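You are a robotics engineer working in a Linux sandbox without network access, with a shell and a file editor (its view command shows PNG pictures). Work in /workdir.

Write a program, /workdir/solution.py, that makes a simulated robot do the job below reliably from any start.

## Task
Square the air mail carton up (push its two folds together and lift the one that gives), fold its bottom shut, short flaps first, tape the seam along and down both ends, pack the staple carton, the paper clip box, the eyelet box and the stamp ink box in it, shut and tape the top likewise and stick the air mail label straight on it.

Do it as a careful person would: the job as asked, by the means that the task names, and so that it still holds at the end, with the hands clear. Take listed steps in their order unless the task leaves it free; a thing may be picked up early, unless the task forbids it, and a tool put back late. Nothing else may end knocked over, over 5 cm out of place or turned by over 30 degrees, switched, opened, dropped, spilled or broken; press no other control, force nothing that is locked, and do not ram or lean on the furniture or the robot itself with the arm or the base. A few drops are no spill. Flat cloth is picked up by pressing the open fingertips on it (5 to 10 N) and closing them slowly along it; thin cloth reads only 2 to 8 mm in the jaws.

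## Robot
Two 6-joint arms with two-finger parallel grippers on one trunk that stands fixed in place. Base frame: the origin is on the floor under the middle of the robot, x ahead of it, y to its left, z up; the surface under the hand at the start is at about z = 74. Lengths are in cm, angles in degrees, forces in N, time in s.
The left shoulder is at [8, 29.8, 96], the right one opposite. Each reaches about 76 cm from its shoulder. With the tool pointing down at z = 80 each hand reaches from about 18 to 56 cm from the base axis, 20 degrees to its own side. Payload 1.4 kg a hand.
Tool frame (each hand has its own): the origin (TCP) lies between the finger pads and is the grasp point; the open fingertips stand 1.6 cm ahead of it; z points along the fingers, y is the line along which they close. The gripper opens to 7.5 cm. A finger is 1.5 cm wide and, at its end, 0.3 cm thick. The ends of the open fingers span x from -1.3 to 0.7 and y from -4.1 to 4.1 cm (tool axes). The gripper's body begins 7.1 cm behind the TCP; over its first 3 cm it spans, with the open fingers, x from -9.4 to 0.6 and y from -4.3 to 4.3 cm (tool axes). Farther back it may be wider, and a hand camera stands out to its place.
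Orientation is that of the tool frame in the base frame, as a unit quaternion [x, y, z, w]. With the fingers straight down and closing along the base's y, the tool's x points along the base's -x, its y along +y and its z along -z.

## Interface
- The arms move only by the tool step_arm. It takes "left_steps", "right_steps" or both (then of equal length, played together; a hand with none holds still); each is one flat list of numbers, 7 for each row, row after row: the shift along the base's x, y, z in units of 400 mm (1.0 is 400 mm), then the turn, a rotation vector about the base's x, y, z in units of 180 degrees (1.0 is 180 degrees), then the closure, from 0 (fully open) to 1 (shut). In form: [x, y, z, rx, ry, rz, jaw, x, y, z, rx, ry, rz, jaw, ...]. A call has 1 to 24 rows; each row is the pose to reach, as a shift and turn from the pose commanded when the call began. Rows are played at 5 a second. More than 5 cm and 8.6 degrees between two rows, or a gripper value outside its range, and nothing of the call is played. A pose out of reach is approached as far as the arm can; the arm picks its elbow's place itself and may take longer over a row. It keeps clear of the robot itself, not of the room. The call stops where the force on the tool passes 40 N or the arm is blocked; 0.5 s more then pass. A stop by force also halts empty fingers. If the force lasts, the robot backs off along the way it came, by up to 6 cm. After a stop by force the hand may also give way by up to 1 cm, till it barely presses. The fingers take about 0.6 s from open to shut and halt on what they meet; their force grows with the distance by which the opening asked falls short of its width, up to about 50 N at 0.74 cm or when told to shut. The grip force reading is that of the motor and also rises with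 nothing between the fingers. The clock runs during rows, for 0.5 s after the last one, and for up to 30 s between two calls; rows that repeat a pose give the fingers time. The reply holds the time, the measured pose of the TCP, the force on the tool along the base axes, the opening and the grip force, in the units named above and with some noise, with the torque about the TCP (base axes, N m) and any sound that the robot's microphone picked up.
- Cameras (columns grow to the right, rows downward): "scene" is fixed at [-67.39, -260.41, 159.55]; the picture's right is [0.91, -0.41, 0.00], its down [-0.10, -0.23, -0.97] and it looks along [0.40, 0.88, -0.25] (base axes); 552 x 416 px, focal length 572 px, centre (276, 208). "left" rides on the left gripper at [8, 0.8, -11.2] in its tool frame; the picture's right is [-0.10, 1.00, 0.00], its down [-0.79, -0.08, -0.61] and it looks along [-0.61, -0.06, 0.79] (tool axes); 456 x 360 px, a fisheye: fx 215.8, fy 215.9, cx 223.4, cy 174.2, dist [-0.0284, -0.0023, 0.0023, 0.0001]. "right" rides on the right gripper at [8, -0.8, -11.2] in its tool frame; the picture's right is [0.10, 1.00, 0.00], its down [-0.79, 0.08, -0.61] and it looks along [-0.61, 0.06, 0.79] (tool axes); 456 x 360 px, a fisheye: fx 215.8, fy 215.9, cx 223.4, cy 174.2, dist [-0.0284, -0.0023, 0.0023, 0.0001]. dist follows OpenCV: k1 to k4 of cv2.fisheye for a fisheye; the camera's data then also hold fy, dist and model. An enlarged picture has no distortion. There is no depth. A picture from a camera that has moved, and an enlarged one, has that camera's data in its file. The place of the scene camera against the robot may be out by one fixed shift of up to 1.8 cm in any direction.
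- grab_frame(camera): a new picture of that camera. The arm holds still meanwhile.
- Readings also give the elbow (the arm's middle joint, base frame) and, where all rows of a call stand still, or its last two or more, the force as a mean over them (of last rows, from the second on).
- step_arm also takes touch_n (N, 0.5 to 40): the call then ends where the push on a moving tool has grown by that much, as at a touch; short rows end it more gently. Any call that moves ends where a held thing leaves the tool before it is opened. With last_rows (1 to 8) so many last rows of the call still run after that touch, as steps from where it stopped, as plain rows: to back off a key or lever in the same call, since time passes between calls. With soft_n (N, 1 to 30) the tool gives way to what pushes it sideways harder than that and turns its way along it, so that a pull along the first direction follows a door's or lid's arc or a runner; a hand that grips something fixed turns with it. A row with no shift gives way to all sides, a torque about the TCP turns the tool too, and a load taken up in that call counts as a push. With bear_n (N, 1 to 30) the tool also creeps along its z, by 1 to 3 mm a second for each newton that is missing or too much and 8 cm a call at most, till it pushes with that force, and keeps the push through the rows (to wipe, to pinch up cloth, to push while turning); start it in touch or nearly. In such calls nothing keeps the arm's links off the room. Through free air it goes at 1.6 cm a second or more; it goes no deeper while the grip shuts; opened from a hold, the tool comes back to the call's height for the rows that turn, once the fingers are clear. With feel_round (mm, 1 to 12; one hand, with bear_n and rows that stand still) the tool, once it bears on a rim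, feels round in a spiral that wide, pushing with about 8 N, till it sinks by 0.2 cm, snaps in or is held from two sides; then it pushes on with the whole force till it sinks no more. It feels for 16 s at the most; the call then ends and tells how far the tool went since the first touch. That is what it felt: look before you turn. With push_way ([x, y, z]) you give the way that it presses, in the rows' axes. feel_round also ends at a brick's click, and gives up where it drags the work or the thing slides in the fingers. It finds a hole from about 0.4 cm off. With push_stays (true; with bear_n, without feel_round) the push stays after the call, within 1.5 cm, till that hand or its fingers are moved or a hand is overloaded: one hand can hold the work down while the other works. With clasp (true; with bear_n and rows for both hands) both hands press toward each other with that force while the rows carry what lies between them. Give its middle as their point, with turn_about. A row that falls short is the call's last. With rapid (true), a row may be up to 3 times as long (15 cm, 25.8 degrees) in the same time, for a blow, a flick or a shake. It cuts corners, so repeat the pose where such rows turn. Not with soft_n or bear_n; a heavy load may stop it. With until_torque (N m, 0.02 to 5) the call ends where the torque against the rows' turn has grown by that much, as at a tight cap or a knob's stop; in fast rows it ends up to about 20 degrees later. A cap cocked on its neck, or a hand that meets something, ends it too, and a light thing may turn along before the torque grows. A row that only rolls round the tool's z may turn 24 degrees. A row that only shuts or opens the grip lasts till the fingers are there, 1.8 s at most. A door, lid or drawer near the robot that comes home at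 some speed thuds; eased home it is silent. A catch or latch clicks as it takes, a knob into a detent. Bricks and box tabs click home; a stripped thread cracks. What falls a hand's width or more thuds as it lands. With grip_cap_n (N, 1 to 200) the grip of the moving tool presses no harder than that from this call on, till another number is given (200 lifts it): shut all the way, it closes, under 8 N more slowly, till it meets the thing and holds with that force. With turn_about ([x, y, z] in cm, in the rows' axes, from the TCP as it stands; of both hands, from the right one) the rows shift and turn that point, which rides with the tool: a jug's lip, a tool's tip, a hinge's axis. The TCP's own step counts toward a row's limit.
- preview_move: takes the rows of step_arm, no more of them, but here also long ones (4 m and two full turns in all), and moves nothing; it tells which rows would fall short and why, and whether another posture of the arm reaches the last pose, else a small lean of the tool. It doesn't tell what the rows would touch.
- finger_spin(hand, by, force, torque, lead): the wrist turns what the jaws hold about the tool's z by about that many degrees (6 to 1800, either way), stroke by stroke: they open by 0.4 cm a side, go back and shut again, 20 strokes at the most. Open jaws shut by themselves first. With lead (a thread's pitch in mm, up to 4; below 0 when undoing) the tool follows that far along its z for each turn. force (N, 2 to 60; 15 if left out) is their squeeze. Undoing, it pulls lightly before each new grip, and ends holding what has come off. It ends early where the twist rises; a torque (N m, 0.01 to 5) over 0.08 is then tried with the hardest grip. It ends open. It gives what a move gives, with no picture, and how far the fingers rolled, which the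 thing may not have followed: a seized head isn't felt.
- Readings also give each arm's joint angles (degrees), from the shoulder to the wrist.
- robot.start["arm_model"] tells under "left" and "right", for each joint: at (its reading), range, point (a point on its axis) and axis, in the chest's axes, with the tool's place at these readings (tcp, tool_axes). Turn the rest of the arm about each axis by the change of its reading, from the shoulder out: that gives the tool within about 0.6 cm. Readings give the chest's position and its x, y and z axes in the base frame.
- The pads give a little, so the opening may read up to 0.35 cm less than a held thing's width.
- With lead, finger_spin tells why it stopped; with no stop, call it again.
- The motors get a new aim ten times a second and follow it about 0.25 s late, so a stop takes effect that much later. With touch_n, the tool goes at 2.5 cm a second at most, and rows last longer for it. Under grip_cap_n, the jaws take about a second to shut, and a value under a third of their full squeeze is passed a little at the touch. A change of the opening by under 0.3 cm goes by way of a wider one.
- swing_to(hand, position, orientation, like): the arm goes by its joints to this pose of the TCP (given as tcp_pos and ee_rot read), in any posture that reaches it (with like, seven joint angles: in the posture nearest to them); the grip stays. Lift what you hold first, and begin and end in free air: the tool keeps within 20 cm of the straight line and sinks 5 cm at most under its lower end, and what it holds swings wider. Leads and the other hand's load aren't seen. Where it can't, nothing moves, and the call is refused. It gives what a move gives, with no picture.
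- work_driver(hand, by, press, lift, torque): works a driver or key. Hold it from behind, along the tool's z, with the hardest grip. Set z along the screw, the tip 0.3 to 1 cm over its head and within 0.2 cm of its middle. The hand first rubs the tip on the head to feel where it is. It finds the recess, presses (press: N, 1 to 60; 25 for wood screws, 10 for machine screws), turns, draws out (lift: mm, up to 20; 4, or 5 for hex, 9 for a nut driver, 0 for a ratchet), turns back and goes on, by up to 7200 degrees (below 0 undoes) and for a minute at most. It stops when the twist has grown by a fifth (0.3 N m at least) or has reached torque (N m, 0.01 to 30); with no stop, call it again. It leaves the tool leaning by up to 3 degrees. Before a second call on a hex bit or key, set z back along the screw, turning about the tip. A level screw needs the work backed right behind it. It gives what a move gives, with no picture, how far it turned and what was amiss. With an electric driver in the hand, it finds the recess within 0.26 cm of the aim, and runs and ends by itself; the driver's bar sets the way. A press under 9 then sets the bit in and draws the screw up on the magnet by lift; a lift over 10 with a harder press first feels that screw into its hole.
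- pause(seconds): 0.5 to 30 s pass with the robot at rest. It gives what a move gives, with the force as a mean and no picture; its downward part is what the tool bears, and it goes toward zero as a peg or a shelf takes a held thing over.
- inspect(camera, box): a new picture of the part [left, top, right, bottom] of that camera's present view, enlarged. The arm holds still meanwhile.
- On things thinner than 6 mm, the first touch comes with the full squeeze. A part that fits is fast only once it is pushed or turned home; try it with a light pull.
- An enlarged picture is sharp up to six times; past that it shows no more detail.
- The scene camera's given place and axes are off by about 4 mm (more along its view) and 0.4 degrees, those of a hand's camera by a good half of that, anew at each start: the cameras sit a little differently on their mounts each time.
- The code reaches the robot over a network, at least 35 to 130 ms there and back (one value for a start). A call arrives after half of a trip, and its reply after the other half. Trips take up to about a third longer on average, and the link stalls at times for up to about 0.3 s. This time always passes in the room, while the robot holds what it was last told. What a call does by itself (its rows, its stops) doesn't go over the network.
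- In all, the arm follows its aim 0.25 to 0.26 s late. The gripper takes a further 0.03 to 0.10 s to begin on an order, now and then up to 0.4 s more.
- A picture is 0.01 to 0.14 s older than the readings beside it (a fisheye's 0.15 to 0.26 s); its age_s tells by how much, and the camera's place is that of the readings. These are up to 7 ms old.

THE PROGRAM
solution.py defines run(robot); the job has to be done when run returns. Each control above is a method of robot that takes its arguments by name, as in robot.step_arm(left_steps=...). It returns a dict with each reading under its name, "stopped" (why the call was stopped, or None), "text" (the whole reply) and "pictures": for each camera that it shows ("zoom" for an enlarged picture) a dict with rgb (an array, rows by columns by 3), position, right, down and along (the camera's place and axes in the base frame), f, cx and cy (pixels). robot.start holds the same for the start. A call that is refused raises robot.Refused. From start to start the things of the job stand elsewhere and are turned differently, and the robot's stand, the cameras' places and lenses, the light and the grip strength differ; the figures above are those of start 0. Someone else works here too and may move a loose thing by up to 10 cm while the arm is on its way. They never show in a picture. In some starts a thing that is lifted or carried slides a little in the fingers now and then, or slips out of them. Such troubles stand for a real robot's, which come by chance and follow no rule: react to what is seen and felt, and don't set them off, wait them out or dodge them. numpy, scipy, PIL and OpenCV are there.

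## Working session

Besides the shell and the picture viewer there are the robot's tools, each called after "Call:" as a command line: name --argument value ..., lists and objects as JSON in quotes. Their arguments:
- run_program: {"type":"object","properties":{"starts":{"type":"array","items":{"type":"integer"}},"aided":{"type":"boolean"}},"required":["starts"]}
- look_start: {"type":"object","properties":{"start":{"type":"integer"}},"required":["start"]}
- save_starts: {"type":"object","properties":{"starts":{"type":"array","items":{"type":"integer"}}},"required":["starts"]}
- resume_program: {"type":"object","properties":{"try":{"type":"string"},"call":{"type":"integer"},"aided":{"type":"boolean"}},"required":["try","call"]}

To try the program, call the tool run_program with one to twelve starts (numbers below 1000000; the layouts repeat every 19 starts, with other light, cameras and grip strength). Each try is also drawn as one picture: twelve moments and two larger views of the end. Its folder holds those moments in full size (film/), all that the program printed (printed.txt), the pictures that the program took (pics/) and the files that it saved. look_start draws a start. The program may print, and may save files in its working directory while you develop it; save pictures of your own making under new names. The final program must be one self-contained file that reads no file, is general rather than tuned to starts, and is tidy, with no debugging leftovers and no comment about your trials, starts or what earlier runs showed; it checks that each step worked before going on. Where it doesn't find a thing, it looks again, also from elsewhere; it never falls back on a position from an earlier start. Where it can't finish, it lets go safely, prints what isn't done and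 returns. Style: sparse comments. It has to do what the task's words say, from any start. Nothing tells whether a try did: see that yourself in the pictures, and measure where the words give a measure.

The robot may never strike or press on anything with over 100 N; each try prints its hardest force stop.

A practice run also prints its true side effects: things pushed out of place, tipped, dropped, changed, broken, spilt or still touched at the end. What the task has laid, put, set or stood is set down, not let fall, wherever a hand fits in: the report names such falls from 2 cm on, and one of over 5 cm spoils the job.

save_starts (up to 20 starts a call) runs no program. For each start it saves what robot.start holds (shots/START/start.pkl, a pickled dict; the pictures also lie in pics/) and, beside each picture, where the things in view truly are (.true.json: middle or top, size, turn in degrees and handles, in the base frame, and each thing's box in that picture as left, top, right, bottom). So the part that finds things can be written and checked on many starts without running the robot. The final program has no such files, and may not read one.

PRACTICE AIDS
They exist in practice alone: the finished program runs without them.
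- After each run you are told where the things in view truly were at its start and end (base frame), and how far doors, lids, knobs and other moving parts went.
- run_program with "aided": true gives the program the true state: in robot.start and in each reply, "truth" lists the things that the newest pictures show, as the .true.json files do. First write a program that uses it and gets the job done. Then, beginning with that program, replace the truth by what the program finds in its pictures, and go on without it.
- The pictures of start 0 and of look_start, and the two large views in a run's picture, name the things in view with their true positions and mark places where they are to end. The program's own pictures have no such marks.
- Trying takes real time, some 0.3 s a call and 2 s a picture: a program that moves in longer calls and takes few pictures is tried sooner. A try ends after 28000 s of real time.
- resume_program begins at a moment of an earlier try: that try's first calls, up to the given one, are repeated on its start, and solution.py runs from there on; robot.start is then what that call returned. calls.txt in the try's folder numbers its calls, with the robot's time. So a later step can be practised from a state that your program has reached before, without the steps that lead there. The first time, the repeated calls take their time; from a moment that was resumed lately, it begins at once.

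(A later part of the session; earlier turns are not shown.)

Call:
run_program --starts '[135,136,140,141,142,143,144,153,157,158,156,163]' --aided true

```text
start 135: the program ran to its end; ended at 953 s after 495 calls; force stops 0; side effects: none; picture: runs/057_start135/film.png
truly, at the start (base frame, cm): air mail carton middle [46.5, 9.7, 74.2], turned -44.0 degrees; staple carton middle [38.7, 27.3, 75.5], turned 158.0 degrees; air mail carton inside top [43.3, 6.5, 81.3], turned -44.0 degrees; paper clip box middle [44.6, 41.4, 75.2], turned 88.0 degrees; eyelet box middle [53.0, 29.4, 75.4], turned -172.0 degrees; stamp ink box middle [67.6, 33.5, 75.7], turned 0.0 degrees; air mail label middle [49.5, -43.1, 81.5], turned -82.0 degrees; air mail carton left bottom flap middle [38.2, 6.2, 74.8], turned to 0.0 degrees (shut 90.0, open 0.0); air mail carton front bottom flap middle [40.4, 3.5, 74.2], turned to 0.0 degrees (shut 90.0, open 0.0); air mail carton back bottom flap middle [50.4, -6.3, 75.1], turned to 0.0 degrees (shut 90.0, open 0.0); air mail carton left wall middle [43.9, 12.1, 74.8], turned to 2.0 degrees (shut 90.0, open 0.0); air mail carton left top flap middle [49.7, 18.0, 74.8], turned to 0.0 degrees (shut 90.0, open 0.0); air mail carton right bottom flap middle [53.2, -8.5, 74.4], turned to -0.0 degrees (shut 90.0, open 0.0); air mail carton front top flap middle [52.5, 15.8, 74.2], turned to 0.0 degrees (shut 90.0, open 0.0); air mail carton back wall middle [56.4, -0.1, 75.1], turned to 178.0 degrees (shut 90.0, open 0.0); blue tape gun middle [53.4, -24.6, 76.9], turned 11.0 degrees
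truly, at the end (base frame, cm): air mail carton middle [50.2, 0.5, 79.2], turned -102.0 degrees; air mail label middle [45.5, 1.7, 84.5], turned -13.0 degrees; label feeder middle [52.0, -42.8, 77.7], turned -82.0 degrees; air mail carton left top flap middle [44.8, 8.6, 83.9], turned to 90.7 degrees (shut 90.0, open 0.0); air mail carton left wall middle [45.4, 12.1, 79.2], turned to 87.2 degrees (shut 90.0, open 0.0); air mail carton right wall middle [40.9, -8.7, 79.2], turned to 87.2 degrees (shut 90.0, open 0.0); air mail carton right top flap middle [41.5, -5.2, 83.9], turned to 91.1 degrees (shut 90.0, open 0.0); blue tape gun middle [53.5, -24.3, 76.9], turned 11.0 degrees; air mail carton back top flap middle [39.6, 2.1, 84.3], turned to 89.9 degrees (shut 90.0, open 0.0); air mail carton back wall middle [36.1, 2.9, 79.3], turned to 92.8 degrees (shut 90.0, open 0.0); air mail carton front top flap middle [46.7, 1.2, 84.3], turned to 90.3 degrees (shut 90.0, open 0.0); air mail carton right bottom flap middle [41.5, -5.2, 74.5], turned to 89.7 degrees (shut 90.0, open 0.0); air mail carton back bottom flap middle [39.5, 2.1, 74.2], turned to 89.9 degrees (shut 90.0, open 0.0)
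truly, parts that move: air mail carton left bottom flap turns from 90 (shut) to 0 (open) degrees: 0 at the start, 0 to 150.9 on the way, 89.7 at the end; air mail carton front bottom flap turns from 90 (shut) to 0 (open) degrees: 0 at the start, 0 to 90.4 on the way, 89.9 at the end; air mail carton back bottom flap turns from 90 (shut) to 0 (open) degrees: 0 at the start, 0 to 90.4 on the way, 89.9 at the end; air mail carton left wall turns from 90 (shut) to 0 (open) degrees: 2 at the start, 2 to 135 on the way, 87.2 at the end; air mail carton left top flap turns from 90 (shut) to 0 (open) degrees: 0 at the start, 0 to 150.7 on the way, 90.7 at the end; air mail carton right bottom flap turns from 90 (shut) to 0 (open) degrees: -0 at the start, -0 to 152.1 on the way, 89.7 at the end; air mail carton front top flap turns from 90 (shut) to 0 (open) degrees: 0 at the start, -7.5 to 90.4 on the way, 90.3 at the end; air mail carton back wall turns from 90 (shut) to 0 (open) degrees: 178 at the start, 45 to 178 on the way, 92.8 at the end

start 136: the program ran to its end; ended at 962 s after 521 calls; force stops 0; side effects: none; picture: runs/057_start136/film.png
truly, at the start (base frame, cm): staple carton middle [55.9, 44.6, 75.5], turned -71.0 degrees; air mail carton inside top [51.3, 5.8, 81.3], turned -138.0 degrees; paper clip box middle [34.8, 41.2, 75.2], turned -31.0 degrees; eyelet box middle [31.6, 26.9, 75.4], turned 94.0 degrees; stamp ink box middle [63.4, 28.2, 75.7], turned -180.0 degrees; air mail label middle [58.5, -50.0, 81.5], turned -90.0 degrees; air mail carton right bottom flap middle [35.7, -3.0, 74.4], turned to -0.0 degrees (shut 90.0, open 0.0); air mail carton back bottom flap middle [38.1, -0.4, 75.1], turned to 0.0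 degrees (shut 90.0, open 0.0); air mail carton right wall middle [41.2, -9.2, 74.4], turned to 2.0 degrees (shut 90.0, open 0.0); air mail carton back wall middle [43.8, -6.9, 75.1], turned to 178.0 degrees (shut 90.0, open 0.0); air mail carton right top flap middle [46.7, -15.3, 74.4], turned to -0.0 degrees (shut 90.0, open 0.0); air mail carton back top flap middle [49.6, -13.3, 75.1], turned to 0.0 degrees (shut 90.0, open 0.0); air mail carton front bottom flap middle [48.5, 8.9, 74.2], turned to 0.0 degrees (shut 90.0, open 0.0); air mail carton left bottom flap middle [51.4, 10.9, 74.8], turned to 0.0 degrees (shut 90.0, open 0.0); air mail carton left wall middle [56.9, 4.8, 74.8], turned to 2.0 degrees (shut 90.0, open 0.0); air mail carton front top flap middle [60.0, -4.0, 74.2], turned to 0.0 degrees (shut 90.0, open 0.0)
truly, at the end (base frame, cm): air mail carton middle [50.1, 0.7, 79.2], turned -102.0 degrees; air mail label middle [45.5, 0.8, 84.5], turned -11.0 degrees; blue tape gun middle [44.7, -37.0, 76.9], turned 9.0 degrees; air mail carton left top flap middle [44.7, 8.8, 83.7], turned to 93.8 degrees (shut 90.0, open 0.0); air mail carton left wall middle [45.2, 12.3, 79.2], turned to 87.3 degrees (shut 90.0, open 0.0); air mail carton right wall middle [40.9, -8.6, 79.2], turned to 87.3 degrees (shut 90.0, open 0.0); air mail carton right top flap middle [41.4, -5.1, 83.8], turned to 92.5 degrees (shut 90.0, open 0.0); air mail carton back top flap middle [39.5, 2.3, 84.3], turned to 90.0 degrees (shut 90.0, open 0.0); air mail carton back wall middle [36.0, 3.0, 79.2], turned to 92.7 degrees (shut 90.0, open 0.0); label feeder middle [61.1, -50.0, 77.7], turned -90.0 degrees; air mail carton front top flap middle [46.7, 1.4, 84.3], turned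 to 90.4 degrees (shut 90.0, open 0.0); air mail carton back bottom flap middle [39.5, 2.3, 74.2], turned to 90.0 degrees (shut 90.0, open 0.0)
truly, parts that move: air mail carton right bottom flap turns from 90 (shut) to 0 (open) degrees: -0 at the start, -0 to 153.2 on the way, 89.7 at the end; air mail carton back bottom flap turns from 90 (shut) to 0 (open) degrees: 0 at the start, 0 to 90.4 on the way, 90 at the end; air mail carton right wall turns from 90 (shut) to 0 (open) degrees: 2 at the start, 2 to 135 on the way, 87.3 at the end; air mail carton back wall turns from 90 (shut) to 0 (open) degrees: 178 at the start, 45 to 178 on the way, 92.7 at the end; air mail carton right top flap turns from 90 (shut) to 0 (open) degrees: -0 at the start, -2.9 to 153.2 on the way, 92.5 at the end; air mail carton back top flap turns from 90 (shut) to 0 (open) degrees: 0 at the start, -9.7 to 90.4 on the way, 90 at the end; air mail carton front bottom flap turns from 90 (shut) to 0 (open) degrees: 0 at the start, 0 to 90.4 on the way, 89.9 at the end; air mail carton left bottom flap turns from 90 (shut) to 0 (open) degrees: 0 at the start, 0 to 154.5 on the way, 89.7 at the end

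start 140: the program ran to its end; ended at 885 s after 477 calls; force stops 0; side effects: none; picture: runs/057_start140/film.png
truly, at the start (base frame, cm): air mail carton middle [30.6, 7.4, 74.2], turned -72.0 degrees; staple carton middle [29.7, 23.6, 75.5], turned -3.0 degrees; air mail carton inside top [26.4, 6.0, 81.3], turned -72.0 degrees; paper clip box middle [55.7, 38.8, 75.2], turned 129.0 degrees; eyelet box middle [45.7, 25.7, 75.4], turned 149.0 degrees; stamp ink box middle [43.5, 36.2, 75.7], turned -28.0 degrees; air mail label middle [58.0, -39.7, 81.5], turned -103.0 degrees; air mail carton front bottom flap middle [22.4, 4.7, 74.2], turned to 0.0 degrees (shut 90.0, open 0.0); air mail carton back bottom flap middle [26.8, -8.5, 75.1], turned to 0.0 degrees (shut 90.0, open 0.0); air mail carton left bottom flap middle [21.7, 8.2, 74.8], turned to 0.0 degrees (shut 90.0, open 0.0); air mail carton back wall middle [35.0, -5.8, 75.1], turned to 178.0 degrees (shut 90.0, open 0.0); air mail carton left wall middle [29.5, 10.8, 74.8], turned to 2.0 degrees (shut 90.0, open 0.0); air mail carton right bottom flap middle [28.3, -11.8, 74.4], turned to -0.0 degrees (shut 90.0, open 0.0); air mail carton front top flap middle [38.8, 10.1, 74.2], turned to 0.0 degrees (shut 90.0, open 0.0); air mail carton left top flap middle [37.4, 13.4, 74.8], turned to 0.0 degrees (shut 90.0, open 0.0); air mail carton back top flap middle [43.2, -3.1, 75.1], turned to 0.0 degrees (shut 90.0, open 0.0)
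truly, at the end (base frame, cm): air mail carton middle [50.0, -0.5, 79.2], turned -113.0 degrees; air mail label middle [45.9, 1.3, 84.5], turned -24.0 degrees; blue tape gun middle [34.2, -27.3, 76.9], turned 11.0 degrees; air mail carton right wall middle [39.0, -7.7, 79.2], turned to 87.3 degrees (shut 90.0, open 0.0); air mail carton left top flap middle [46.2, 8.6, 83.8], turned to 91.3 degrees (shut 90.0, open 0.0); air mail carton right top flap middle [40.3, -4.4, 83.9], turned to 90.7 degrees (shut 90.0, open 0.0); air mail carton left wall middle [47.4, 11.9, 79.2], turned to 87.3 degrees (shut 90.0, open 0.0); air mail carton back top flap middle [39.8, 3.2, 84.3], turned to 89.9 degrees (shut 90.0, open 0.0); air mail carton back wall middle [36.5, 4.6, 79.2], turned to 92.7 degrees (shut 90.0, open 0.0); label feeder middle [60.5, -40.3, 77.7], turned -103.0 degrees; air mail carton right bottom flap middle [40.3, -4.4, 74.5], turned to 89.7 degrees (shut 90.0, open 0.0); air mail carton front top flap middle [46.7, 0.9, 84.3], turned to 90.3 degrees (shut 90.0, open 0.0); air mail carton back bottom flap middle [39.8, 3.2, 74.2], turned to 90.0 degrees (shut 90.0, open 0.0)
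truly, parts that move: air mail carton front bottom flap turns from 90 (shut) to 0 (open) degrees: 0 at the start, 0 to 90.4 on the way, 89.9 at the end; air mail carton back bottom flap turns from 90 (shut) to 0 (open) degrees: 0 at the start, 0 to 90.4 on the way, 90 at the end; air mail carton left bottom flap turns from 90 (shut) to 0 (open) degrees: 0 at the start, 0 to 152.3 on the way, 89.7 at the end; air mail carton back wall turns from 90 (shut) to 0 (open) degrees: 178 at the start, 45 to 178 on the way, 92.7 at the end; air mail carton left wall turns from 90 (shut) to 0 (open) degrees: 2 at the start, 2 to 135 on the way, 87.3 at the end; air mail carton right bottom flap turns from 90 (shut) to 0 (open) degrees: -0 at the start, -0 to 153 on the way, 89.7 at the end; air mail carton front top flap turns from 90 (shut) to 0 (open) degrees: 0 at the start, -10.5 to 90.4 on the way, 90.3 at the end; air mail carton left top flap turns from 90 (shut) to 0 (open) degrees: 0 at the start, 0 to 151.6 on the way, 91.3 at the end

start 141: the program ran to its end; ended at 865 s after 454 calls; force stops 0; side effects: none; picture: runs/057_start141/film.png
truly, at the start (base frame, cm): air mail carton middle [43.6, 17.7, 74.2], turned -72.0 degrees; staple carton middle [42.9, 44.7, 75.5], turned -176.0 degrees; air mail carton inside top [39.4, 16.3, 81.3], turned -72.0 degrees; paper clip box middle [58.4, 34.5, 75.2], turned 3.0 degrees; eyelet box middle [62.9, 20.1, 75.4], turned 20.0 degrees; stamp ink box middle [28.3, 36.3, 75.7], turned 120.0 degrees; air mail label middle [65.6, -40.5, 81.5], turned -56.0 degrees; air mail carton back bottom flap middle [39.9, 1.7, 75.1], turned to 0.0 degrees (shut 90.0, open 0.0); air mail carton right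 bottom flap middle [41.4, -1.5, 74.4], turned to -0.0 degrees (shut 90.0, open 0.0); air mail carton front bottom flap middle [35.4, 14.9, 74.2], turned to 0.0 degrees (shut 90.0, open 0.0); air mail carton back wall middle [48.1, 4.4, 75.1], turned to 178.0 degrees (shut 90.0, open 0.0); air mail carton right wall middle [49.2, 1.0, 74.4], turned to 2.0 degrees (shut 90.0, open 0.0); air mail carton left bottom flap middle [34.7, 18.4, 74.8], turned to 0.0 degrees (shut 90.0, open 0.0); air mail carton left wall middle [42.5, 21.0, 74.8], turned to 2.0 degrees (shut 90.0, open 0.0); blue tape gun middle [42.1, -29.4, 76.9], turned -1.0 degrees; air mail carton back top flap middle [56.3, 7.1, 75.1], turned to 0.0 degrees (shut 90.0, open 0.0)
truly, at the end (base frame, cm): air mail carton middle [49.7, 0.3, 79.2], turned -102.0 degrees; air mail label middle [44.9, 0.9, 84.5], turned -12.0 degrees; blue tape gun middle [42.1, -29.4, 76.9], turned -1.0 degrees; air mail carton left top flap middle [44.3, 8.5, 83.9], turned to 91.1 degrees (shut 90.0, open 0.0); air mail carton left wall middle [44.9, 12.0, 79.2], turned to 87.2 degrees (shut 90.0, open 0.0); air mail carton right wall middle [40.4, -8.9, 79.2], turned to 87.2 degrees (shut 90.0, open 0.0); air mail carton right top flap middle [41.0, -5.4, 83.9], turned to 90.3 degrees (shut 90.0, open 0.0); air mail carton back top flap middle [39.1, 2.0, 84.3], turned to 89.9 degrees (shut 90.0, open 0.0); air mail carton back wall middle [35.6, 2.8, 79.2], turned to 92.8 degrees (shut 90.0, open 0.0); air mail carton front top flap middle [46.2, 1.1, 84.3], turned to 90.3 degrees (shut 90.0, open 0.0); air mail carton right bottom flap middle [41.0, -5.4, 74.5], turned to 89.7 degrees (shut 90.0, open 0.0); air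 mail carton back bottom flap middle [39.1, 2.0, 74.2], turned to 90.0 degrees (shut 90.0, open 0.0); label feeder middle [67.7, -39.1, 77.7], turned -56.0 degrees
truly, parts that move: air mail carton back bottom flap turns from 90 (shut) to 0 (open) degrees: 0 at the start, 0 to 90.4 on the way, 90 at the end; air mail carton right bottom flap turns from 90 (shut) to 0 (open) degrees: -0 at the start, -0 to 148.8 on the way, 89.7 at the end; air mail carton front bottom flap turns from 90 (shut) to 0 (open) degrees: 0 at the start, 0 to 90.4 on the way, 90 at the end; air mail carton back wall turns from 90 (shut) to 0 (open) degrees: 178 at the start, 45 to 178 on the way, 92.8 at the end; air mail carton right wall turns from 90 (shut) to 0 (open) degrees: 2 at the start, 2 to 135 on the way, 87.2 at the end; air mail carton left bottom flap turns from 90 (shut) to 0 (open) degrees: 0 at the start, 0 to 152.5 on the way, 89.7 at the end; air mail carton left wall turns from 90 (shut) to 0 (open) degrees: 2 at the start, 2 to 135 on the way, 87.2 at the end; air mail carton back top flap turns from 90 (shut) to 0 (open) degrees: 0 at the start, -11.1 to 90.4 on the way, 89.9 at the end

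start 142: the program ran to its end; ended at 913 s after 502 calls; force stops 0; side effects: none; picture: runs/057_start142/film.png
truly, at the start (base frame, cm): air mail carton middle [47.9, 2.1, 74.2], turned -77.0 degrees; staple carton middle [45.9, 19.0, 75.5], turned 29.0 degrees; air mail carton inside top [43.5, 1.1, 81.3], turned -77.0 degrees; paper clip box middle [61.3, 25.3, 75.2], turned -172.0 degrees; eyelet box middle [73.9, 23.0, 75.4], turned 3.0 degrees; stamp ink box middle [49.0, 47.8, 75.7], turned 71.0 degrees; air mail label middle [76.5, -45.4, 81.5], turned -125.0 degrees; air mail carton front bottom flap middle [39.5, 0.1, 74.2], turned to 0.0 degrees (shut 90.0, open 0.0); air mail carton back bottom flap middle [42.8, -13.5, 75.1], turned to 0.0 degrees (shut 90.0, open 0.0); air mail carton left bottom flap middle [39.0, 3.6, 74.8], turned to 0.0 degrees (shut 90.0, open 0.0); air mail carton right bottom flap middle [43.9, -16.8, 74.4], turned to -0.0 degrees (shut 90.0, open 0.0); air mail carton back wall middle [51.1, -11.5, 75.1], turned to 178.0 degrees (shut 90.0, open 0.0); air mail carton left wall middle [47.1, 5.5, 74.8], turned to 2.0 degrees (shut 90.0, open 0.0); air mail carton right wall middle [52.0, -14.9, 74.4], turned to 2.0 degrees (shut 90.0, open 0.0); air mail carton front top flap middle [56.3, 4.1, 74.2], turned to 0.0 degrees (shut 90.0, open 0.0); air mail carton left top flap middle [55.1, 7.5, 74.8], turned to 0.0 degrees (shut 90.0, open 0.0)
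truly, at the end (base frame, cm): air mail carton middle [50.9, 0.5, 79.2], turned -102.0 degrees; air mail label middle [46.9, 1.1, 84.5], turned -14.0 degrees; blue tape gun middle [52.3, -40.6, 76.9], turned 0.0 degrees; air mail carton left top flap middle [45.5, 8.7, 83.8], turned to 91.5 degrees (shut 90.0, open 0.0); air mail carton left wall middle [46.2, 12.3, 79.2], turned to 87.6 degrees (shut 90.0, open 0.0); air mail carton right wall middle [41.5, -8.6, 79.2], turned to 87.6 degrees (shut 90.0, open 0.0); air mail carton right top flap middle [42.2, -5.1, 83.9], turned to 91.1 degrees (shut 90.0, open 0.0); air mail carton back top flap middle [40.3, 2.3, 84.3], turned to 90.0 degrees (shut 90.0, open 0.0); air mail carton back wall middle [36.8, 3.1, 79.2], turned to 92.4 degrees (shut 90.0, open 0.0); air mail carton front top flap middle [47.5, 1.3, 84.3], turned to 90.3 degrees (shut 90.0, open 0.0); air mail carton right bottom flap middle [42.2, -5.1, 74.5], turned to 89.7 degrees (shut 90.0, open 0.0); air mail carton back bottom flap middle [40.3, 2.3, 74.2], turned to 90.0 degrees (shut 90.0, open 0.0)
truly, parts that move: air mail carton front bottom flap turns from 90 (shut) to 0 (open) degrees: 0 at the start, 0 to 90.4 on the way, 90 at the end; air mail carton back bottom flap turns from 90 (shut) to 0 (open) degrees: 0 at the start, 0 to 90.4 on the way, 90 at the end; air mail carton left bottom flap turns from 90 (shut) to 0 (open) degrees: 0 at the start, 0 to 150.3 on the way, 89.7 at the end; air mail carton right bottom flap turns from 90 (shut) to 0 (open) degrees: -0 at the start, -0 to 151.5 on the way, 89.7 at the end; air mail carton back wall turns from 90 (shut) to 0 (open) degrees: 178 at the start, 45 to 178 on the way, 92.4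 at the end; air mail carton left wall turns from 90 (shut) to 0 (open) degrees: 2 at the start, 2 to 135 on the way, 87.6 at the end; air mail carton right wall turns from 90 (shut) to 0 (open) degrees: 2 at the start, 2 to 135 on the way, 87.6 at the end; air mail carton front top flap turns from 90 (shut) to 0 (open) degrees: 0 at the start, -7.1 to 90.4 on the way, 90.3 at the end

start 143: the program ran to its end; ended at 915 s after 486 calls; force stops 0; side effects: none; picture: runs/057_start143/film.png
truly, at the start (base frame, cm): staple carton middle [39.1, 47.4, 75.5], turned 79.0 degrees; air mail carton inside top [44.2, 8.7, 81.3], turned -88.0 degrees; paper clip box middle [68.4, 43.1, 75.2], turned 77.0 degrees; eyelet box middle [53.2, 24.2, 75.4], turned 16.0 degrees; stamp ink box middle [54.7, 52.5, 75.7], turned -79.0 degrees; air mail label middle [63.5, -40.0, 81.5], turned -90.0 degrees; air mail carton back bottom flap middle [40.6, -5.4, 75.1], turned to 0.0 degrees (shut 90.0, open 0.0); air mail carton right bottom flap middle [41.1, -8.9, 74.4], turned to -0.0 degrees (shut 90.0, open 0.0); air mail carton front bottom flap middle [40.1, 8.6, 74.2], turned to 0.0 degrees (shut 90.0, open 0.0); air mail carton left bottom flap middle [40.3, 12.1, 74.8], turned to 0.0 degrees (shut 90.0, open 0.0); air mail carton back wall middle [49.2, -5.1, 75.1], turned to 178.0 degrees (shut 90.0, open 0.0); air mail carton right wall middle [49.3, -8.6, 74.4], turned to 2.0 degrees (shut 90.0, open 0.0); air mail carton left wall middle [48.6, 12.4, 74.8], turned to 2.0 degrees (shut 90.0, open 0.0); air mail carton back top flap middle [57.8, -4.8, 75.1], turned to 0.0 degrees (shut 90.0, open 0.0); blue tape gun middle [49.9, -26.6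, 76.9], turned 10.0 degrees; air mail carton left top flap middle [56.8, 12.7, 74.8], turned to 0.0 degrees (shut 90.0, open 0.0)
truly, at the end (base frame, cm): air mail carton middle [51.2, 0.5, 79.2], turned -103.0 degrees; air mail label middle [46.6, 0.9, 84.5], turned -13.0 degrees; blue tape gun middle [50.0, -26.7, 76.9], turned 10.0 degrees; air mail carton left top flap middle [45.9, 8.6, 83.9], turned to 90.2 degrees (shut 90.0, open 0.0); air mail carton left wall middle [46.5, 12.1, 79.2], turned to 87.3 degrees (shut 90.0, open 0.0); air mail carton right wall middle [41.8, -8.7, 79.2], turned to 87.3 degrees (shut 90.0, open 0.0); air mail carton right top flap middle [42.4, -5.2, 83.9], turned to 90.3 degrees (shut 90.0, open 0.0); air mail carton back top flap middle [40.6, 2.2, 84.3], turned to 89.9 degrees (shut 90.0, open 0.0); air mail carton back wall middle [37.1, 3.0, 79.2], turned to 92.7 degrees (shut 90.0, open 0.0); air mail carton front top flap middle [47.7, 1.2, 84.3], turned to 90.3 degrees (shut 90.0, open 0.0); air mail carton right bottom flap middle [42.4, -5.2, 74.5], turned to 89.7 degrees (shut 90.0, open 0.0); label feeder middle [66.1, -40.0, 77.7], turned -90.0 degrees; air mail carton back bottom flap middle [40.6, 2.2, 74.2], turned to 90.0 degrees (shut 90.0, open 0.0)
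truly, parts that move: air mail carton back bottom flap turns from 90 (shut) to 0 (open) degrees: 0 at the start, 0 to 90.4 on the way, 90 at the end; air mail carton right bottom flap turns from 90 (shut) to 0 (open) degrees: -0 at the start, -0 to 150.8 on the way, 89.7 at the end; air mail carton front bottom flap turns from 90 (shut) to 0 (open) degrees: 0 at the start, 0 to 90.4 on the way, 90 at the end; air mail carton left bottom flap turns from 90 (shut) to 0 (open) degrees: 0 at the start, 0 to 150.8 on the way, 89.7 at the end; air mail carton back wall turns from 90 (shut) to 0 (open) degrees: 178 at the start, 45 to 178 on the way, 92.7 at the end; air mail carton right wall turns from 90 (shut) to 0 (open) degrees: 2 at the start, 2 to 135 on the way, 87.3 at the end; air mail carton left wall turns from 90 (shut) to 0 (open) degrees: 2 at the start, 2 to 135 on the way, 87.3 at the end; air mail carton back top flap turns from 90 (shut) to 0 (open) degrees: 0 at the start, -9.8 to 90.4 on the way, 89.9 at the end

start 144: the program ran to its end; ended at 941 s after 486 calls; force stops 0; side effects: none; picture: runs/057_start144/film.png
truly, at the start (base frame, cm): air mail carton middle [30.0, 2.0, 74.2], turned -90.0 degrees; staple carton middle [47.4, 2.3, 75.5], turned -126.0 degrees; air mail carton inside top [25.5, 2.0, 81.3], turned -90.0 degrees; paper clip box middle [47.0, 25.0, 75.2], turned -135.0 degrees; eyelet box middle [40.4, 40.7, 75.4], turned -15.0 degrees; stamp ink box middle [51.2, 14.0, 75.7], turned 94.0 degrees; air mail label middle [43.5, -50.0, 81.5], turned -90.0 degrees; air mail carton back wall middle [30.0, -12.0, 75.1], turned to 178.0 degrees (shut 90.0, open 0.0); air mail carton right wall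 middle [30.0, -15.5, 74.4], turned to 2.0 degrees (shut 90.0, open 0.0); air mail carton back top flap middle [38.6, -12.0, 75.1], turned to 0.0 degrees (shut 90.0, open 0.0); air mail carton back bottom flap middle [21.4, -12.0, 75.1], turned to 0.0 degrees (shut 90.0, open 0.0); air mail carton right top flap middle [38.2, -15.5, 74.4], turned to -0.0 degrees (shut 90.0, open 0.0); air mail carton right bottom flap middle [21.8, -15.5, 74.4], turned to -0.0 degrees (shut 90.0, open 0.0); air mail carton front top flap middle [38.6, 2.0, 74.2], turned to 0.0 degrees (shut 90.0, open 0.0); air mail carton left wall middle [30.0, 5.5, 74.8], turned to 2.0 degrees (shut 90.0, open 0.0); air mail carton front bottom flap middle [21.4, 2.0, 74.2], turned to 0.0 degrees (shut 90.0, open 0.0)
truly, at the end (base frame, cm): air mail carton middle [50.2, 0.6, 79.2], turned -102.0 degrees; air mail label middle [45.1, 0.6, 84.5], turned -11.0 degrees; blue tape gun middle [29.8, -36.8, 76.9], turned 10.0 degrees; label feeder middle [46.1, -50.0, 77.7], turned -90.0 degrees; air mail carton left top flap middle [44.7, 8.8, 83.8], turned to 92.3 degrees (shut 90.0, open 0.0); air mail carton left wall middle [45.3, 12.3, 79.2], turned to 87.3 degrees (shut 90.0, open 0.0); air mail carton right wall middle [40.8, -8.6, 79.2], turned to 87.3 degrees (shut 90.0, open 0.0); air mail carton right top flap middle [41.4, -5.1, 83.9], turned to 90.5 degrees (shut 90.0, open 0.0); air mail carton back top flap middle [39.5, 2.3, 84.3], turned to 89.9 degrees (shut 90.0, open 0.0); air mail carton back wall middle [36.0, 3.0, 79.2], turned to 92.7 degrees (shut 90.0, open 0.0); air mail carton front top flap middle [46.7, 1.4, 84.3], turned to 90.3 degrees (shut 90.0, open 0.0); air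 mail carton right bottom flap middle [41.4, -5.1, 74.5], turned to 89.7 degrees (shut 90.0, open 0.0); air mail carton back bottom flap middle [39.5, 2.3, 74.2], turned to 90.0 degrees (shut 90.0, open 0.0)
truly, parts that move: air mail carton back wall turns from 90 (shut) to 0 (open) degrees: 178 at the start, 45 to 178 on the way, 92.7 at the end; air mail carton right wall turns from 90 (shut) to 0 (open) degrees: 2 at the start, 2 to 135 on the way, 87.3 at the end; air mail carton back top flap turns from 90 (shut) to 0 (open) degrees: 0 at the start, -10.9 to 90.4 on the way, 89.9 at the end; air mail carton back bottom flap turns from 90 (shut) to 0 (open) degrees: 0 at the start, 0 to 90.4 on the way, 90 at the end; air mail carton right top flap turns from 90 (shut) to 0 (open) degrees: -0 at the start, -3.5 to 150 on the way, 90.5 at the end; air mail carton right bottom flap turns from 90 (shut) to 0 (open) degrees: -0 at the start, -0 to 151.6 on the way, 89.7 at the end; air mail carton front top flap turns from 90 (shut) to 0 (open) degrees: 0 at the start, -8 to 90.4 on the way, 90.3 at the end; air mail carton left wall turns from 90 (shut) to 0 (open) degrees: 2 at the start, 2 to 135 on the way, 87.3 at the end

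start 153: the program ran to its end; ended at 924 s after 474 calls; force stops 0; side effects: none; picture: runs/057_start153/film.png
truly, at the start (base frame, cm): air mail carton middle [25.1, 15.2, 74.2], turned -92.0 degrees; staple carton middle [22.6, 43.0, 75.5], turned -120.0 degrees; air mail carton inside top [20.6, 15.3, 81.3], turned -92.0 degrees; paper clip box middle [33.1, 40.1, 75.2], turned 62.0 degrees; eyelet box middle [50.4, 22.4, 75.4], turned -125.0 degrees; stamp ink box middle [46.8, 35.6, 75.7], turned -136.0 degrees; air mail label middle [43.5, -40.0, 81.5], turned -90.0 degrees; air mail carton back wall middle [24.7, 1.2, 75.1], turned to 178.0 degrees (shut 90.0, open 0.0); air mail carton back top flap middle [33.3, 0.9, 75.1], turned to 0.0 degrees (shut 90.0, open 0.0); air mail carton back bottom flap middle [16.0, 1.4, 75.1], turned to 0.0 degrees (shut 90.0, open 0.0); air mail carton front top flap middle [33.7, 14.9, 74.2], turned to 0.0 degrees (shut 90.0, open 0.0); air mail carton left wall middle [25.2, 18.7, 74.8], turned to 2.0 degrees (shut 90.0, open 0.0); air mail carton left top flap middle [33.4, 18.4, 74.8], turned to 0.0 degrees (shut 90.0, open 0.0); air mail carton front bottom flap middle [16.5, 15.4, 74.2], turned to 0.0 degrees (shut 90.0, open 0.0); air mail carton left bottom flap middle [17.0, 18.9, 74.8], turned to 0.0 degrees (shut 90.0, open 0.0); blue tape gun middle [29.9, -26.6, 76.9], turned 10.0 degrees
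truly, at the end (base frame, cm): air mail carton middle [50.2, 0.6, 79.2], turned -102.0 degrees; air mail label middle [45.7, 1.4, 84.5], turned -12.0 degrees; blue tape gun middle [29.8, -26.5, 76.9], turned 10.0 degrees; label feeder middle [46.1, -40.0, 77.7], turned -90.0 degrees; air mail carton left top flap middle [44.8, 8.8, 83.8], turned to 91.9 degrees (shut 90.0, open 0.0); air mail carton left wall middle [45.4, 12.3, 79.2], turned to 87.3 degrees (shut 90.0, open 0.0); air mail carton right wall middle [40.9, -8.6, 79.2], turned to 87.3 degrees (shut 90.0, open 0.0); air mail carton right top flap middle [41.5, -5.1, 83.9], turned to 91.0 degrees (shut 90.0, open 0.0); air mail carton back top flap middle [39.6, 2.3, 84.3], turned to 89.9 degrees (shut 90.0, open 0.0); air mail carton back wall middle [36.1, 3.1, 79.2], turned to 92.7 degrees (shut 90.0, open 0.0); air mail carton front top flap middle [46.7, 1.4, 84.3], turned to 90.3 degrees (shut 90.0, open 0.0)
truly, parts that move: air mail carton back wall turns from 90 (shut) to 0 (open) degrees: 178 at the start, 45 to 178 on the way, 92.7 at the end; air mail carton back top flap turns from 90 (shut) to 0 (open) degrees: 0 at the start, -10.8 to 90.4 on the way, 89.9 at the end; air mail carton back bottom flap turns from 90 (shut) to 0 (open) degrees: 0 at the start, 0 to 90.5 on the way, 90 at the end; air mail carton front top flap turns from 90 (shut) to 0 (open) degrees: 0 at the start, -9.6 to 90.4 on the way, 90.3 at the end; air mail carton left wall turns from 90 (shut) to 0 (open) degrees: 2 at the start, 2 to 135 on the way, 87.3 at the end; air mail carton left top flap turns from 90 (shut) to 0 (open) degrees: 0 at the start, -0.5 to 152.5 on the way, 91.9 at the end; air mail carton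 front bottom flap turns from 90 (shut) to 0 (open) degrees: 0 at the start, 0 to 90.4 on the way, 90 at the end; air mail carton left bottom flap turns from 90 (shut) to 0 (open) degrees: 0 at the start, 0 to 151.7 on the way, 89.7 at the end

start 157: the program ran to its end; ended at 914 s after 489 calls; force stops 0; side effects: none; picture: runs/057_start157/film.png
truly, at the start (base frame, cm): air mail carton middle [35.2, 8.9, 74.2], turned -31.0 degrees; staple carton middle [46.1, 36.9, 75.5], turned 96.0 degrees; air mail carton inside top [32.9, 5.1, 81.3], turned -31.0 degrees; paper clip box middle [24.1, 38.2, 75.2], turned -6.0 degrees; eyelet box middle [47.2, 23.6, 75.4], turned 83.0 degrees; stamp ink box middle [37.8, 45.5, 75.7], turned -73.0 degrees; air mail label middle [57.9, -26.3, 81.5], turned -107.0 degrees; air mail carton left bottom flap middle [27.9, 3.7, 74.8], turned to 0.0 degrees (shut 90.0, open 0.0); air mail carton front bottom flap middle [30.7, 1.5, 74.2], turned to 0.0 degrees (shut 90.0, open 0.0); air mail carton left wall middle [32.2, 10.7, 74.8], turned to 2.0 degrees (shut 90.0, open 0.0); air mail carton left top flap middle [36.5, 17.7, 74.8], turned to 0.0 degrees (shut 90.0, open 0.0); air mail carton back bottom flap middle [42.6, -5.8, 75.1], turned to 0.0 degrees (shut 90.0, open 0.0); air mail carton front top flap middle [39.7, 16.2, 74.2], turned to 0.0 degrees (shut 90.0, open 0.0); air mail carton back wall middle [47.1, 1.6, 75.1], turned to 178.0 degrees (shut 90.0, open 0.0); blue tape gun middle [35.0, -21.8, 76.9], turned 26.0 degrees; air mail carton back top flap middle [51.6, 8.9, 75.1], turned to 0.0 degrees (shut 90.0, open 0.0)
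truly, at the end (base frame, cm): air mail carton middle [49.7, -0.8, 79.2], turned -112.0 degrees; air mail label middle [45.7, 0.0, 84.5], turned -23.0 degrees; blue tape gun middle [35.1, -21.8, 76.9], turned 26.0 degrees; air mail carton left top flap middle [45.8, 8.2, 83.7], turned to 93.5 degrees (shut 90.0, open 0.0); air mail carton right wall middle [38.9, -8.2, 79.2], turned to 87.5 degrees (shut 90.0, open 0.0); air mail carton left wall middle [47.0, 11.6, 79.2], turned to 87.5 degrees (shut 90.0, open 0.0); air mail carton right top flap middle [40.2, -4.8, 83.8], turned to 91.3 degrees (shut 90.0, open 0.0); air mail carton back top flap middle [39.5, 2.8, 84.3], turned to 90.0 degrees (shut 90.0, open 0.0); air mail carton back wall middle [36.2, 4.2, 79.2], turned to 92.5 degrees (shut 90.0, open 0.0); label feeder middle [60.4, -27.0, 77.7], turned -107.0 degrees; air mail carton front top flap middle [46.4, 0.6, 84.3], turned to 90.4 degrees (shut 90.0, open 0.0)
truly, parts that move: air mail carton left bottom flap turns from 90 (shut) to 0 (open) degrees: 0 at the start, 0 to 152.1 on the way, 89.7 at the end; air mail carton front bottom flap turns from 90 (shut) to 0 (open) degrees: 0 at the start, 0 to 90.4 on the way, 90 at the end; air mail carton left wall turns from 90 (shut) to 0 (open) degrees: 2 at the start, 2 to 135 on the way, 87.5 at the end; air mail carton left top flap turns from 90 (shut) to 0 (open) degrees: 0 at the start, 0 to 155.1 on the way, 93.5 at the end; air mail carton back bottom flap turns from 90 (shut) to 0 (open) degrees: 0 at the start, 0 to 90.4 on the way, 90 at the end; air mail carton front top flap turns from 90 (shut) to 0 (open) degrees: 0 at the start, -8.7 to 90.5 on the way, 90.4 at the end; air mail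 carton back wall turns from 90 (shut) to 0 (open) degrees: 178 at the start, 45 to 178 on the way, 92.5 at the end; air mail carton back top flap turns from 90 (shut) to 0 (open) degrees: 0 at the start, -10.3 to 90.4 on the way, 90 at the end

start 158: the program ran to its end; ended at 122 s after 83 calls; force stops 0; side effects: none; picture: runs/057_start158/film.png
truly, at the start (base frame, cm): air mail carton middle [32.2, 3.7, 74.2], turned -94.0 degrees; staple carton middle [33.9, 25.0, 75.5], turned 38.0 degrees; air mail carton inside top [27.7, 4.1, 81.3], turned -94.0 degrees; paper clip box middle [60.2, 35.9, 75.2], turned -121.0 degrees; eyelet box middle [28.7, 34.5, 75.4], turned 102.0 degrees; stamp ink box middle [46.0, 52.0, 75.7], turned -17.0 degrees; air mail label middle [57.0, -41.1, 81.5], turned -102.0 degrees; air mail carton back bottom flap middle [22.5, -9.6, 75.1], turned to 0.0 degrees (shut 90.0, open 0.0); air mail carton back wall middle [31.1, -10.2, 75.1], turned to 178.0 degrees (shut 90.0, open 0.0); air mail carton front bottom flap middle [23.6, 4.4, 74.2], turned to 0.0 degrees (shut 90.0, open 0.0); air mail carton right bottom flap middle [22.7, -13.1, 74.4], turned to -0.0 degrees (shut 90.0, open 0.0); air mail carton right wall middle [30.9, -13.8, 74.4], turned to 2.0 degrees (shut 90.0, open 0.0); air mail carton left bottom flap middle [24.2, 7.8, 74.8], turned to 0.0 degrees (shut 90.0, open 0.0); air mail carton left wall middle [32.4, 7.2, 74.8], turned to 2.0 degrees (shut 90.0, open 0.0); air mail carton back top flap middle [39.8, -10.9, 75.1], turned to 0.0 degrees (shut 90.0, open 0.0); air mail carton front top flap middle [40.8, 3.1, 74.2], turned to 0.0 degrees (shut 90.0, open 0.0)
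truly, at the end (base frame, cm): air mail carton middle [32.2, 3.7, 74.2], turned -94.0 degrees; staple carton middle [33.9, 25.0, 75.5], turned 38.0 degrees; air mail carton inside top [27.7, 4.1, 81.3], turned -94.0 degrees; paper clip box middle [60.2, 35.9, 75.2], turned -121.0 degrees; eyelet box middle [28.7, 34.5, 75.4], turned 102.0 degrees; stamp ink box middle [46.0, 52.0, 75.7], turned -17.0 degrees; air mail label middle [57.0, -41.1, 81.5], turned -102.0 degrees; air mail carton back wall middle [31.1, -10.2, 75.1], turned to 178.0 degrees (shut 90.0, open 0.0); air mail carton right wall middle [30.9, -13.8, 74.4], turned to 2.0 degrees (shut 90.0, open 0.0); air mail carton back top flap middle [39.8, -10.9, 75.1], turned to 0.0 degrees (shut 90.0, open 0.0); air mail carton left wall middle [32.4, 7.2, 74.8], turned to 2.0 degrees (shut 90.0, open 0.0); air mail carton left top flap middle [40.7, 6.6, 74.8], turned to 0.0 degrees (shut 90.0, open 0.0); air mail carton left bottom flap middle [24.2, 7.8, 74.8], turned to 0.0 degrees (shut 90.0, open 0.0); blue tape gun middle [34.1, -30.4, 76.9], turned 15.0 degrees; air mail carton back bottom flap middle [22.5, -9.6, 75.1], turned to 0.0 degrees (shut 90.0, open 0.0); air mail carton right bottom flap middle [22.7, -13.1, 74.4], turned to -0.0 degrees (shut 90.0, open 0.0)
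truly, parts that move: air mail carton back bottom flap turns from 90 (shut) to 0 (open) degrees: 0 at the start, 0 to 0 on the way, 0 at the end; air mail carton back wall turns from 90 (shut) to 0 (open) degrees: 178 at the start, 178 to 178 on the way, 178 at the end; air mail carton front bottom flap turns from 90 (shut) to 0 (open) degrees: 0 at the start, 0 to 0 on the way, 0 at the end; air mail carton right bottom flap turns from 90 (shut) to 0 (open) degrees: -0 at the start, -0 to -0 on the way, -0 at the end; air mail carton right wall turns from 90 (shut) to 0 (open) degrees: 2 at the start, 2 to 2 on the way, 2 at the end; air mail carton left bottom flap turns from 90 (shut) to 0 (open) degrees: 0 at the start, 0 to 0 on the way, 0 at the end; air mail carton left wall turns from 90 (shut) to 0 (open) degrees: 2 at the start, 2 to 2 on the way, 2 at the end; air mail carton back top flap turns from 90 (shut) to 0 (open) degrees: 0 at the start, 0 to 0 on the way, 0 at the end

start 156: the program ran to its end; ended at 840 s after 446 calls; force stops 0; side effects: none; picture: runs/057_start156/film.png
truly, at the start (base frame, cm): staple carton middle [28.8, 49.4, 75.5], turned -51.0 degrees; air mail carton inside top [35.5, 17.0, 81.3], turned -90.0 degrees; paper clip box middle [38.0, 52.9, 75.2], turned 113.0 degrees; eyelet box middle [51.8, 34.5, 75.4], turned 41.0 degrees; stamp ink box middle [52.1, 46.6, 75.7], turned -137.0 degrees; air mail label middle [53.5, -35.0, 81.5], turned -90.0 degrees; air mail carton back bottom flap middle [31.4, 3.0, 75.1], turned to 0.0 degrees (shut 90.0, open 0.0); air mail carton right bottom flap middle [31.8, -0.5, 74.4], turned to -0.0 degrees (shut 90.0, open 0.0); air mail carton back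 wall middle [40.0, 3.0, 75.1], turned to 178.0 degrees (shut 90.0, open 0.0); air mail carton right wall middle [40.0, -0.5, 74.4], turned to 2.0 degrees (shut 90.0, open 0.0); air mail carton left bottom flap middle [31.8, 20.5, 74.8], turned to 0.0 degrees (shut 90.0, open 0.0); air mail carton front bottom flap middle [31.4, 17.0, 74.2], turned to 0.0 degrees (shut 90.0, open 0.0); air mail carton left wall middle [40.0, 20.5, 74.8], turned to 2.0 degrees (shut 90.0, open 0.0); air mail carton back top flap middle [48.6, 3.0, 75.1], turned to 0.0 degrees (shut 90.0, open 0.0); air mail carton right top flap middle [48.2, -0.5, 74.4], turned to -0.0 degrees (shut 90.0, open 0.0); air mail carton left top flap middle [48.2, 20.5, 74.8], turned to 0.0 degrees (shut 90.0, open 0.0)
truly, at the end (base frame, cm): air mail carton middle [50.0, 1.2, 79.2], turned -113.0 degrees; air mail label middle [45.4, 2.5, 84.5], turned -23.0 degrees; blue tape gun middle [40.6, -21.5, 76.9], turned 10.0 degrees; air mail carton left top flap middle [46.2, 10.2, 83.9], turned to 91.0 degrees (shut 90.0, open 0.0); air mail carton left wall middle [47.5, 13.6, 79.2], turned to 87.3 degrees (shut 90.0, open 0.0); label feeder middle [56.1, -35.0, 77.7], turned -90.0 degrees; air mail carton back top flap middle [39.8, 4.9, 84.3], turned to 89.9 degrees (shut 90.0, open 0.0); air mail carton back wall middle [36.6, 6.3, 79.2], turned to 92.7 degrees (shut 90.0, open 0.0); air mail carton right wall middle [39.1, -6.1, 79.2], turned to 87.3 degrees (shut 90.0, open 0.0); air mail carton right top flap middle [40.4, -2.7, 83.9], turned to 90.6 degrees (shut 90.0, open 0.0); air mail carton front top flap middle [46.7, 2.6, 84.3], turned to 90.3 degrees (shut 90.0, open 0.0); air mail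 carton back bottom flap middle [39.8, 4.9, 74.2], turned to 90.0 degrees (shut 90.0, open 0.0)
truly, parts that move: air mail carton back bottom flap turns from 90 (shut) to 0 (open) degrees: 0 at the start, 0 to 90.4 on the way, 90 at the end; air mail carton right bottom flap turns from 90 (shut) to 0 (open) degrees: -0 at the start, -0 to 151.2 on the way, 89.7 at the end; air mail carton back wall turns from 90 (shut) to 0 (open) degrees: 178 at the start, 45 to 178 on the way, 92.7 at the end; air mail carton right wall turns from 90 (shut) to 0 (open) degrees: 2 at the start, 2 to 135 on the way, 87.3 at the end; air mail carton left bottom flap turns from 90 (shut) to 0 (open) degrees: 0 at the start, 0 to 150.7 on the way, 89.7 at the end; air mail carton front bottom flap turns from 90 (shut) to 0 (open) degrees: 0 at the start, 0 to 90.4 on the way, 90 at the end; air mail carton left wall turns from 90 (shut) to 0 (open) degrees: 2 at the start, 2 to 135 on the way, 87.3 at the end; air mail carton back top flap turns from 90 (shut) to 0 (open) degrees: 0 at the start, -11.3 to 90.4 on the way, 89.9 at the end

start 163: the program ran to its end; ended at 944 s after 502 calls; force stops 0; side effects: none; picture: runs/057_start163/film.png
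truly, at the start (base frame, cm): air mail carton middle [30.0, 2.0, 74.2], turned -90.0 degrees; staple carton middle [47.4, 2.3, 75.5], turned -126.0 degrees; air mail carton inside top [25.5, 2.0, 81.3], turned -90.0 degrees; paper clip box middle [47.0, 25.0, 75.2], turned -135.0 degrees; eyelet box middle [40.4, 40.7, 75.4], turned -15.0 degrees; stamp ink box middle [51.2, 14.0, 75.7], turned 94.0 degrees; air mail label middle [43.5, -50.0, 81.5], turned -90.0 degrees; air mail carton back wall middle [30.0, -12.0, 75.1], turned to 178.0 degrees (shut 90.0, open 0.0); air mail carton back top flap middle [38.6, -12.0, 75.1], turned to 0.0 degrees (shut 90.0, open 0.0); air mail carton right wall middle [30.0, -15.5, 74.4], turned to 2.0 degrees (shut 90.0, open 0.0); air mail carton back bottom flap middle [21.4, -12.0, 75.1], turned to 0.0 degrees (shut 90.0, open 0.0); air mail carton right top flap middle [38.2, -15.5, 74.4], turned to -0.0 degrees (shut 90.0, open 0.0); air mail carton left top flap middle [38.2, 5.5, 74.8], turned to 0.0 degrees (shut 90.0, open 0.0); air mail carton left wall middle [30.0, 5.5, 74.8], turned to 2.0 degrees (shut 90.0, open 0.0); air mail carton front top flap middle [38.6, 2.0, 74.2], turned to 0.0 degrees (shut 90.0, open 0.0); air mail carton right bottom flap middle [21.8, -15.5, 74.4], turned to -0.0 degrees (shut 90.0, open 0.0)
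truly, at the end (base frame, cm): air mail carton middle [50.1, 0.8, 79.2], turned -102.0 degrees; air mail label middle [45.3, 0.6, 84.5], turned -10.0 degrees; blue tape gun middle [29.9, -36.7, 76.9], turned 10.0 degrees; label feeder middle [46.1, -50.0, 77.7], turned -90.0 degrees; air mail carton left top flap middle [44.7, 8.9, 83.8], turned to 91.6 degrees (shut 90.0, open 0.0); air mail carton left wall middle [45.3, 12.5, 79.2], turned to 87.2 degrees (shut 90.0, open 0.0); air mail carton right wall middle [40.7, -8.4, 79.2], turned to 87.2 degrees (shut 90.0, open 0.0); air mail carton right top flap middle [41.3, -4.9, 83.8], turned to 91.9 degrees (shut 90.0, open 0.0); air mail carton back top flap middle [39.4, 2.5, 84.3], turned to 90.0 degrees (shut 90.0, open 0.0); air mail carton back wall middle [35.9, 3.2, 79.2], turned to 92.8 degrees (shut 90.0, open 0.0); air mail carton front top flap middle [46.6, 1.6, 84.3], turned to 90.3 degrees (shut 90.0, open 0.0); air mail carton back bottom flap middle [39.4, 2.5, 74.2], turned to 90.0 degrees (shut 90.0, open 0.0)
truly, parts that move: air mail carton back wall turns from 90 (shut) to 0 (open) degrees: 178 at the start, 45 to 178 on the way, 92.8 at the end; air mail carton back top flap turns from 90 (shut) to 0 (open) degrees: 0 at the start, -10.8 to 90.4 on the way, 90 at the end; air mail carton right wall turns from 90 (shut) to 0 (open) degrees: 2 at the start, 2 to 135 on the way, 87.2 at the end; air mail carton back bottom flap turns from 90 (shut) to 0 (open) degrees: 0 at the start, 0 to 90.4 on the way, 90 at the end; air mail carton right top flap turns from 90 (shut) to 0 (open) degrees: -0 at the start, -2.4 to 152.5 on the way, 91.9 at the end; air mail carton left top flap turns from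 90 (shut) to 0 (open) degrees: 0 at the start, -0.2 to 152.1 on the way, 91.6 at the end; air mail carton left wall turns from 90 (shut) to 0 (open) degrees: 2 at the start, 2 to 135 on the way, 87.2 at the end; air mail carton front top flap turns from 90 (shut) to 0 (open) degrees: 0 at the start, -7.1 to 90.4 on the way, 90.3 at the end
```

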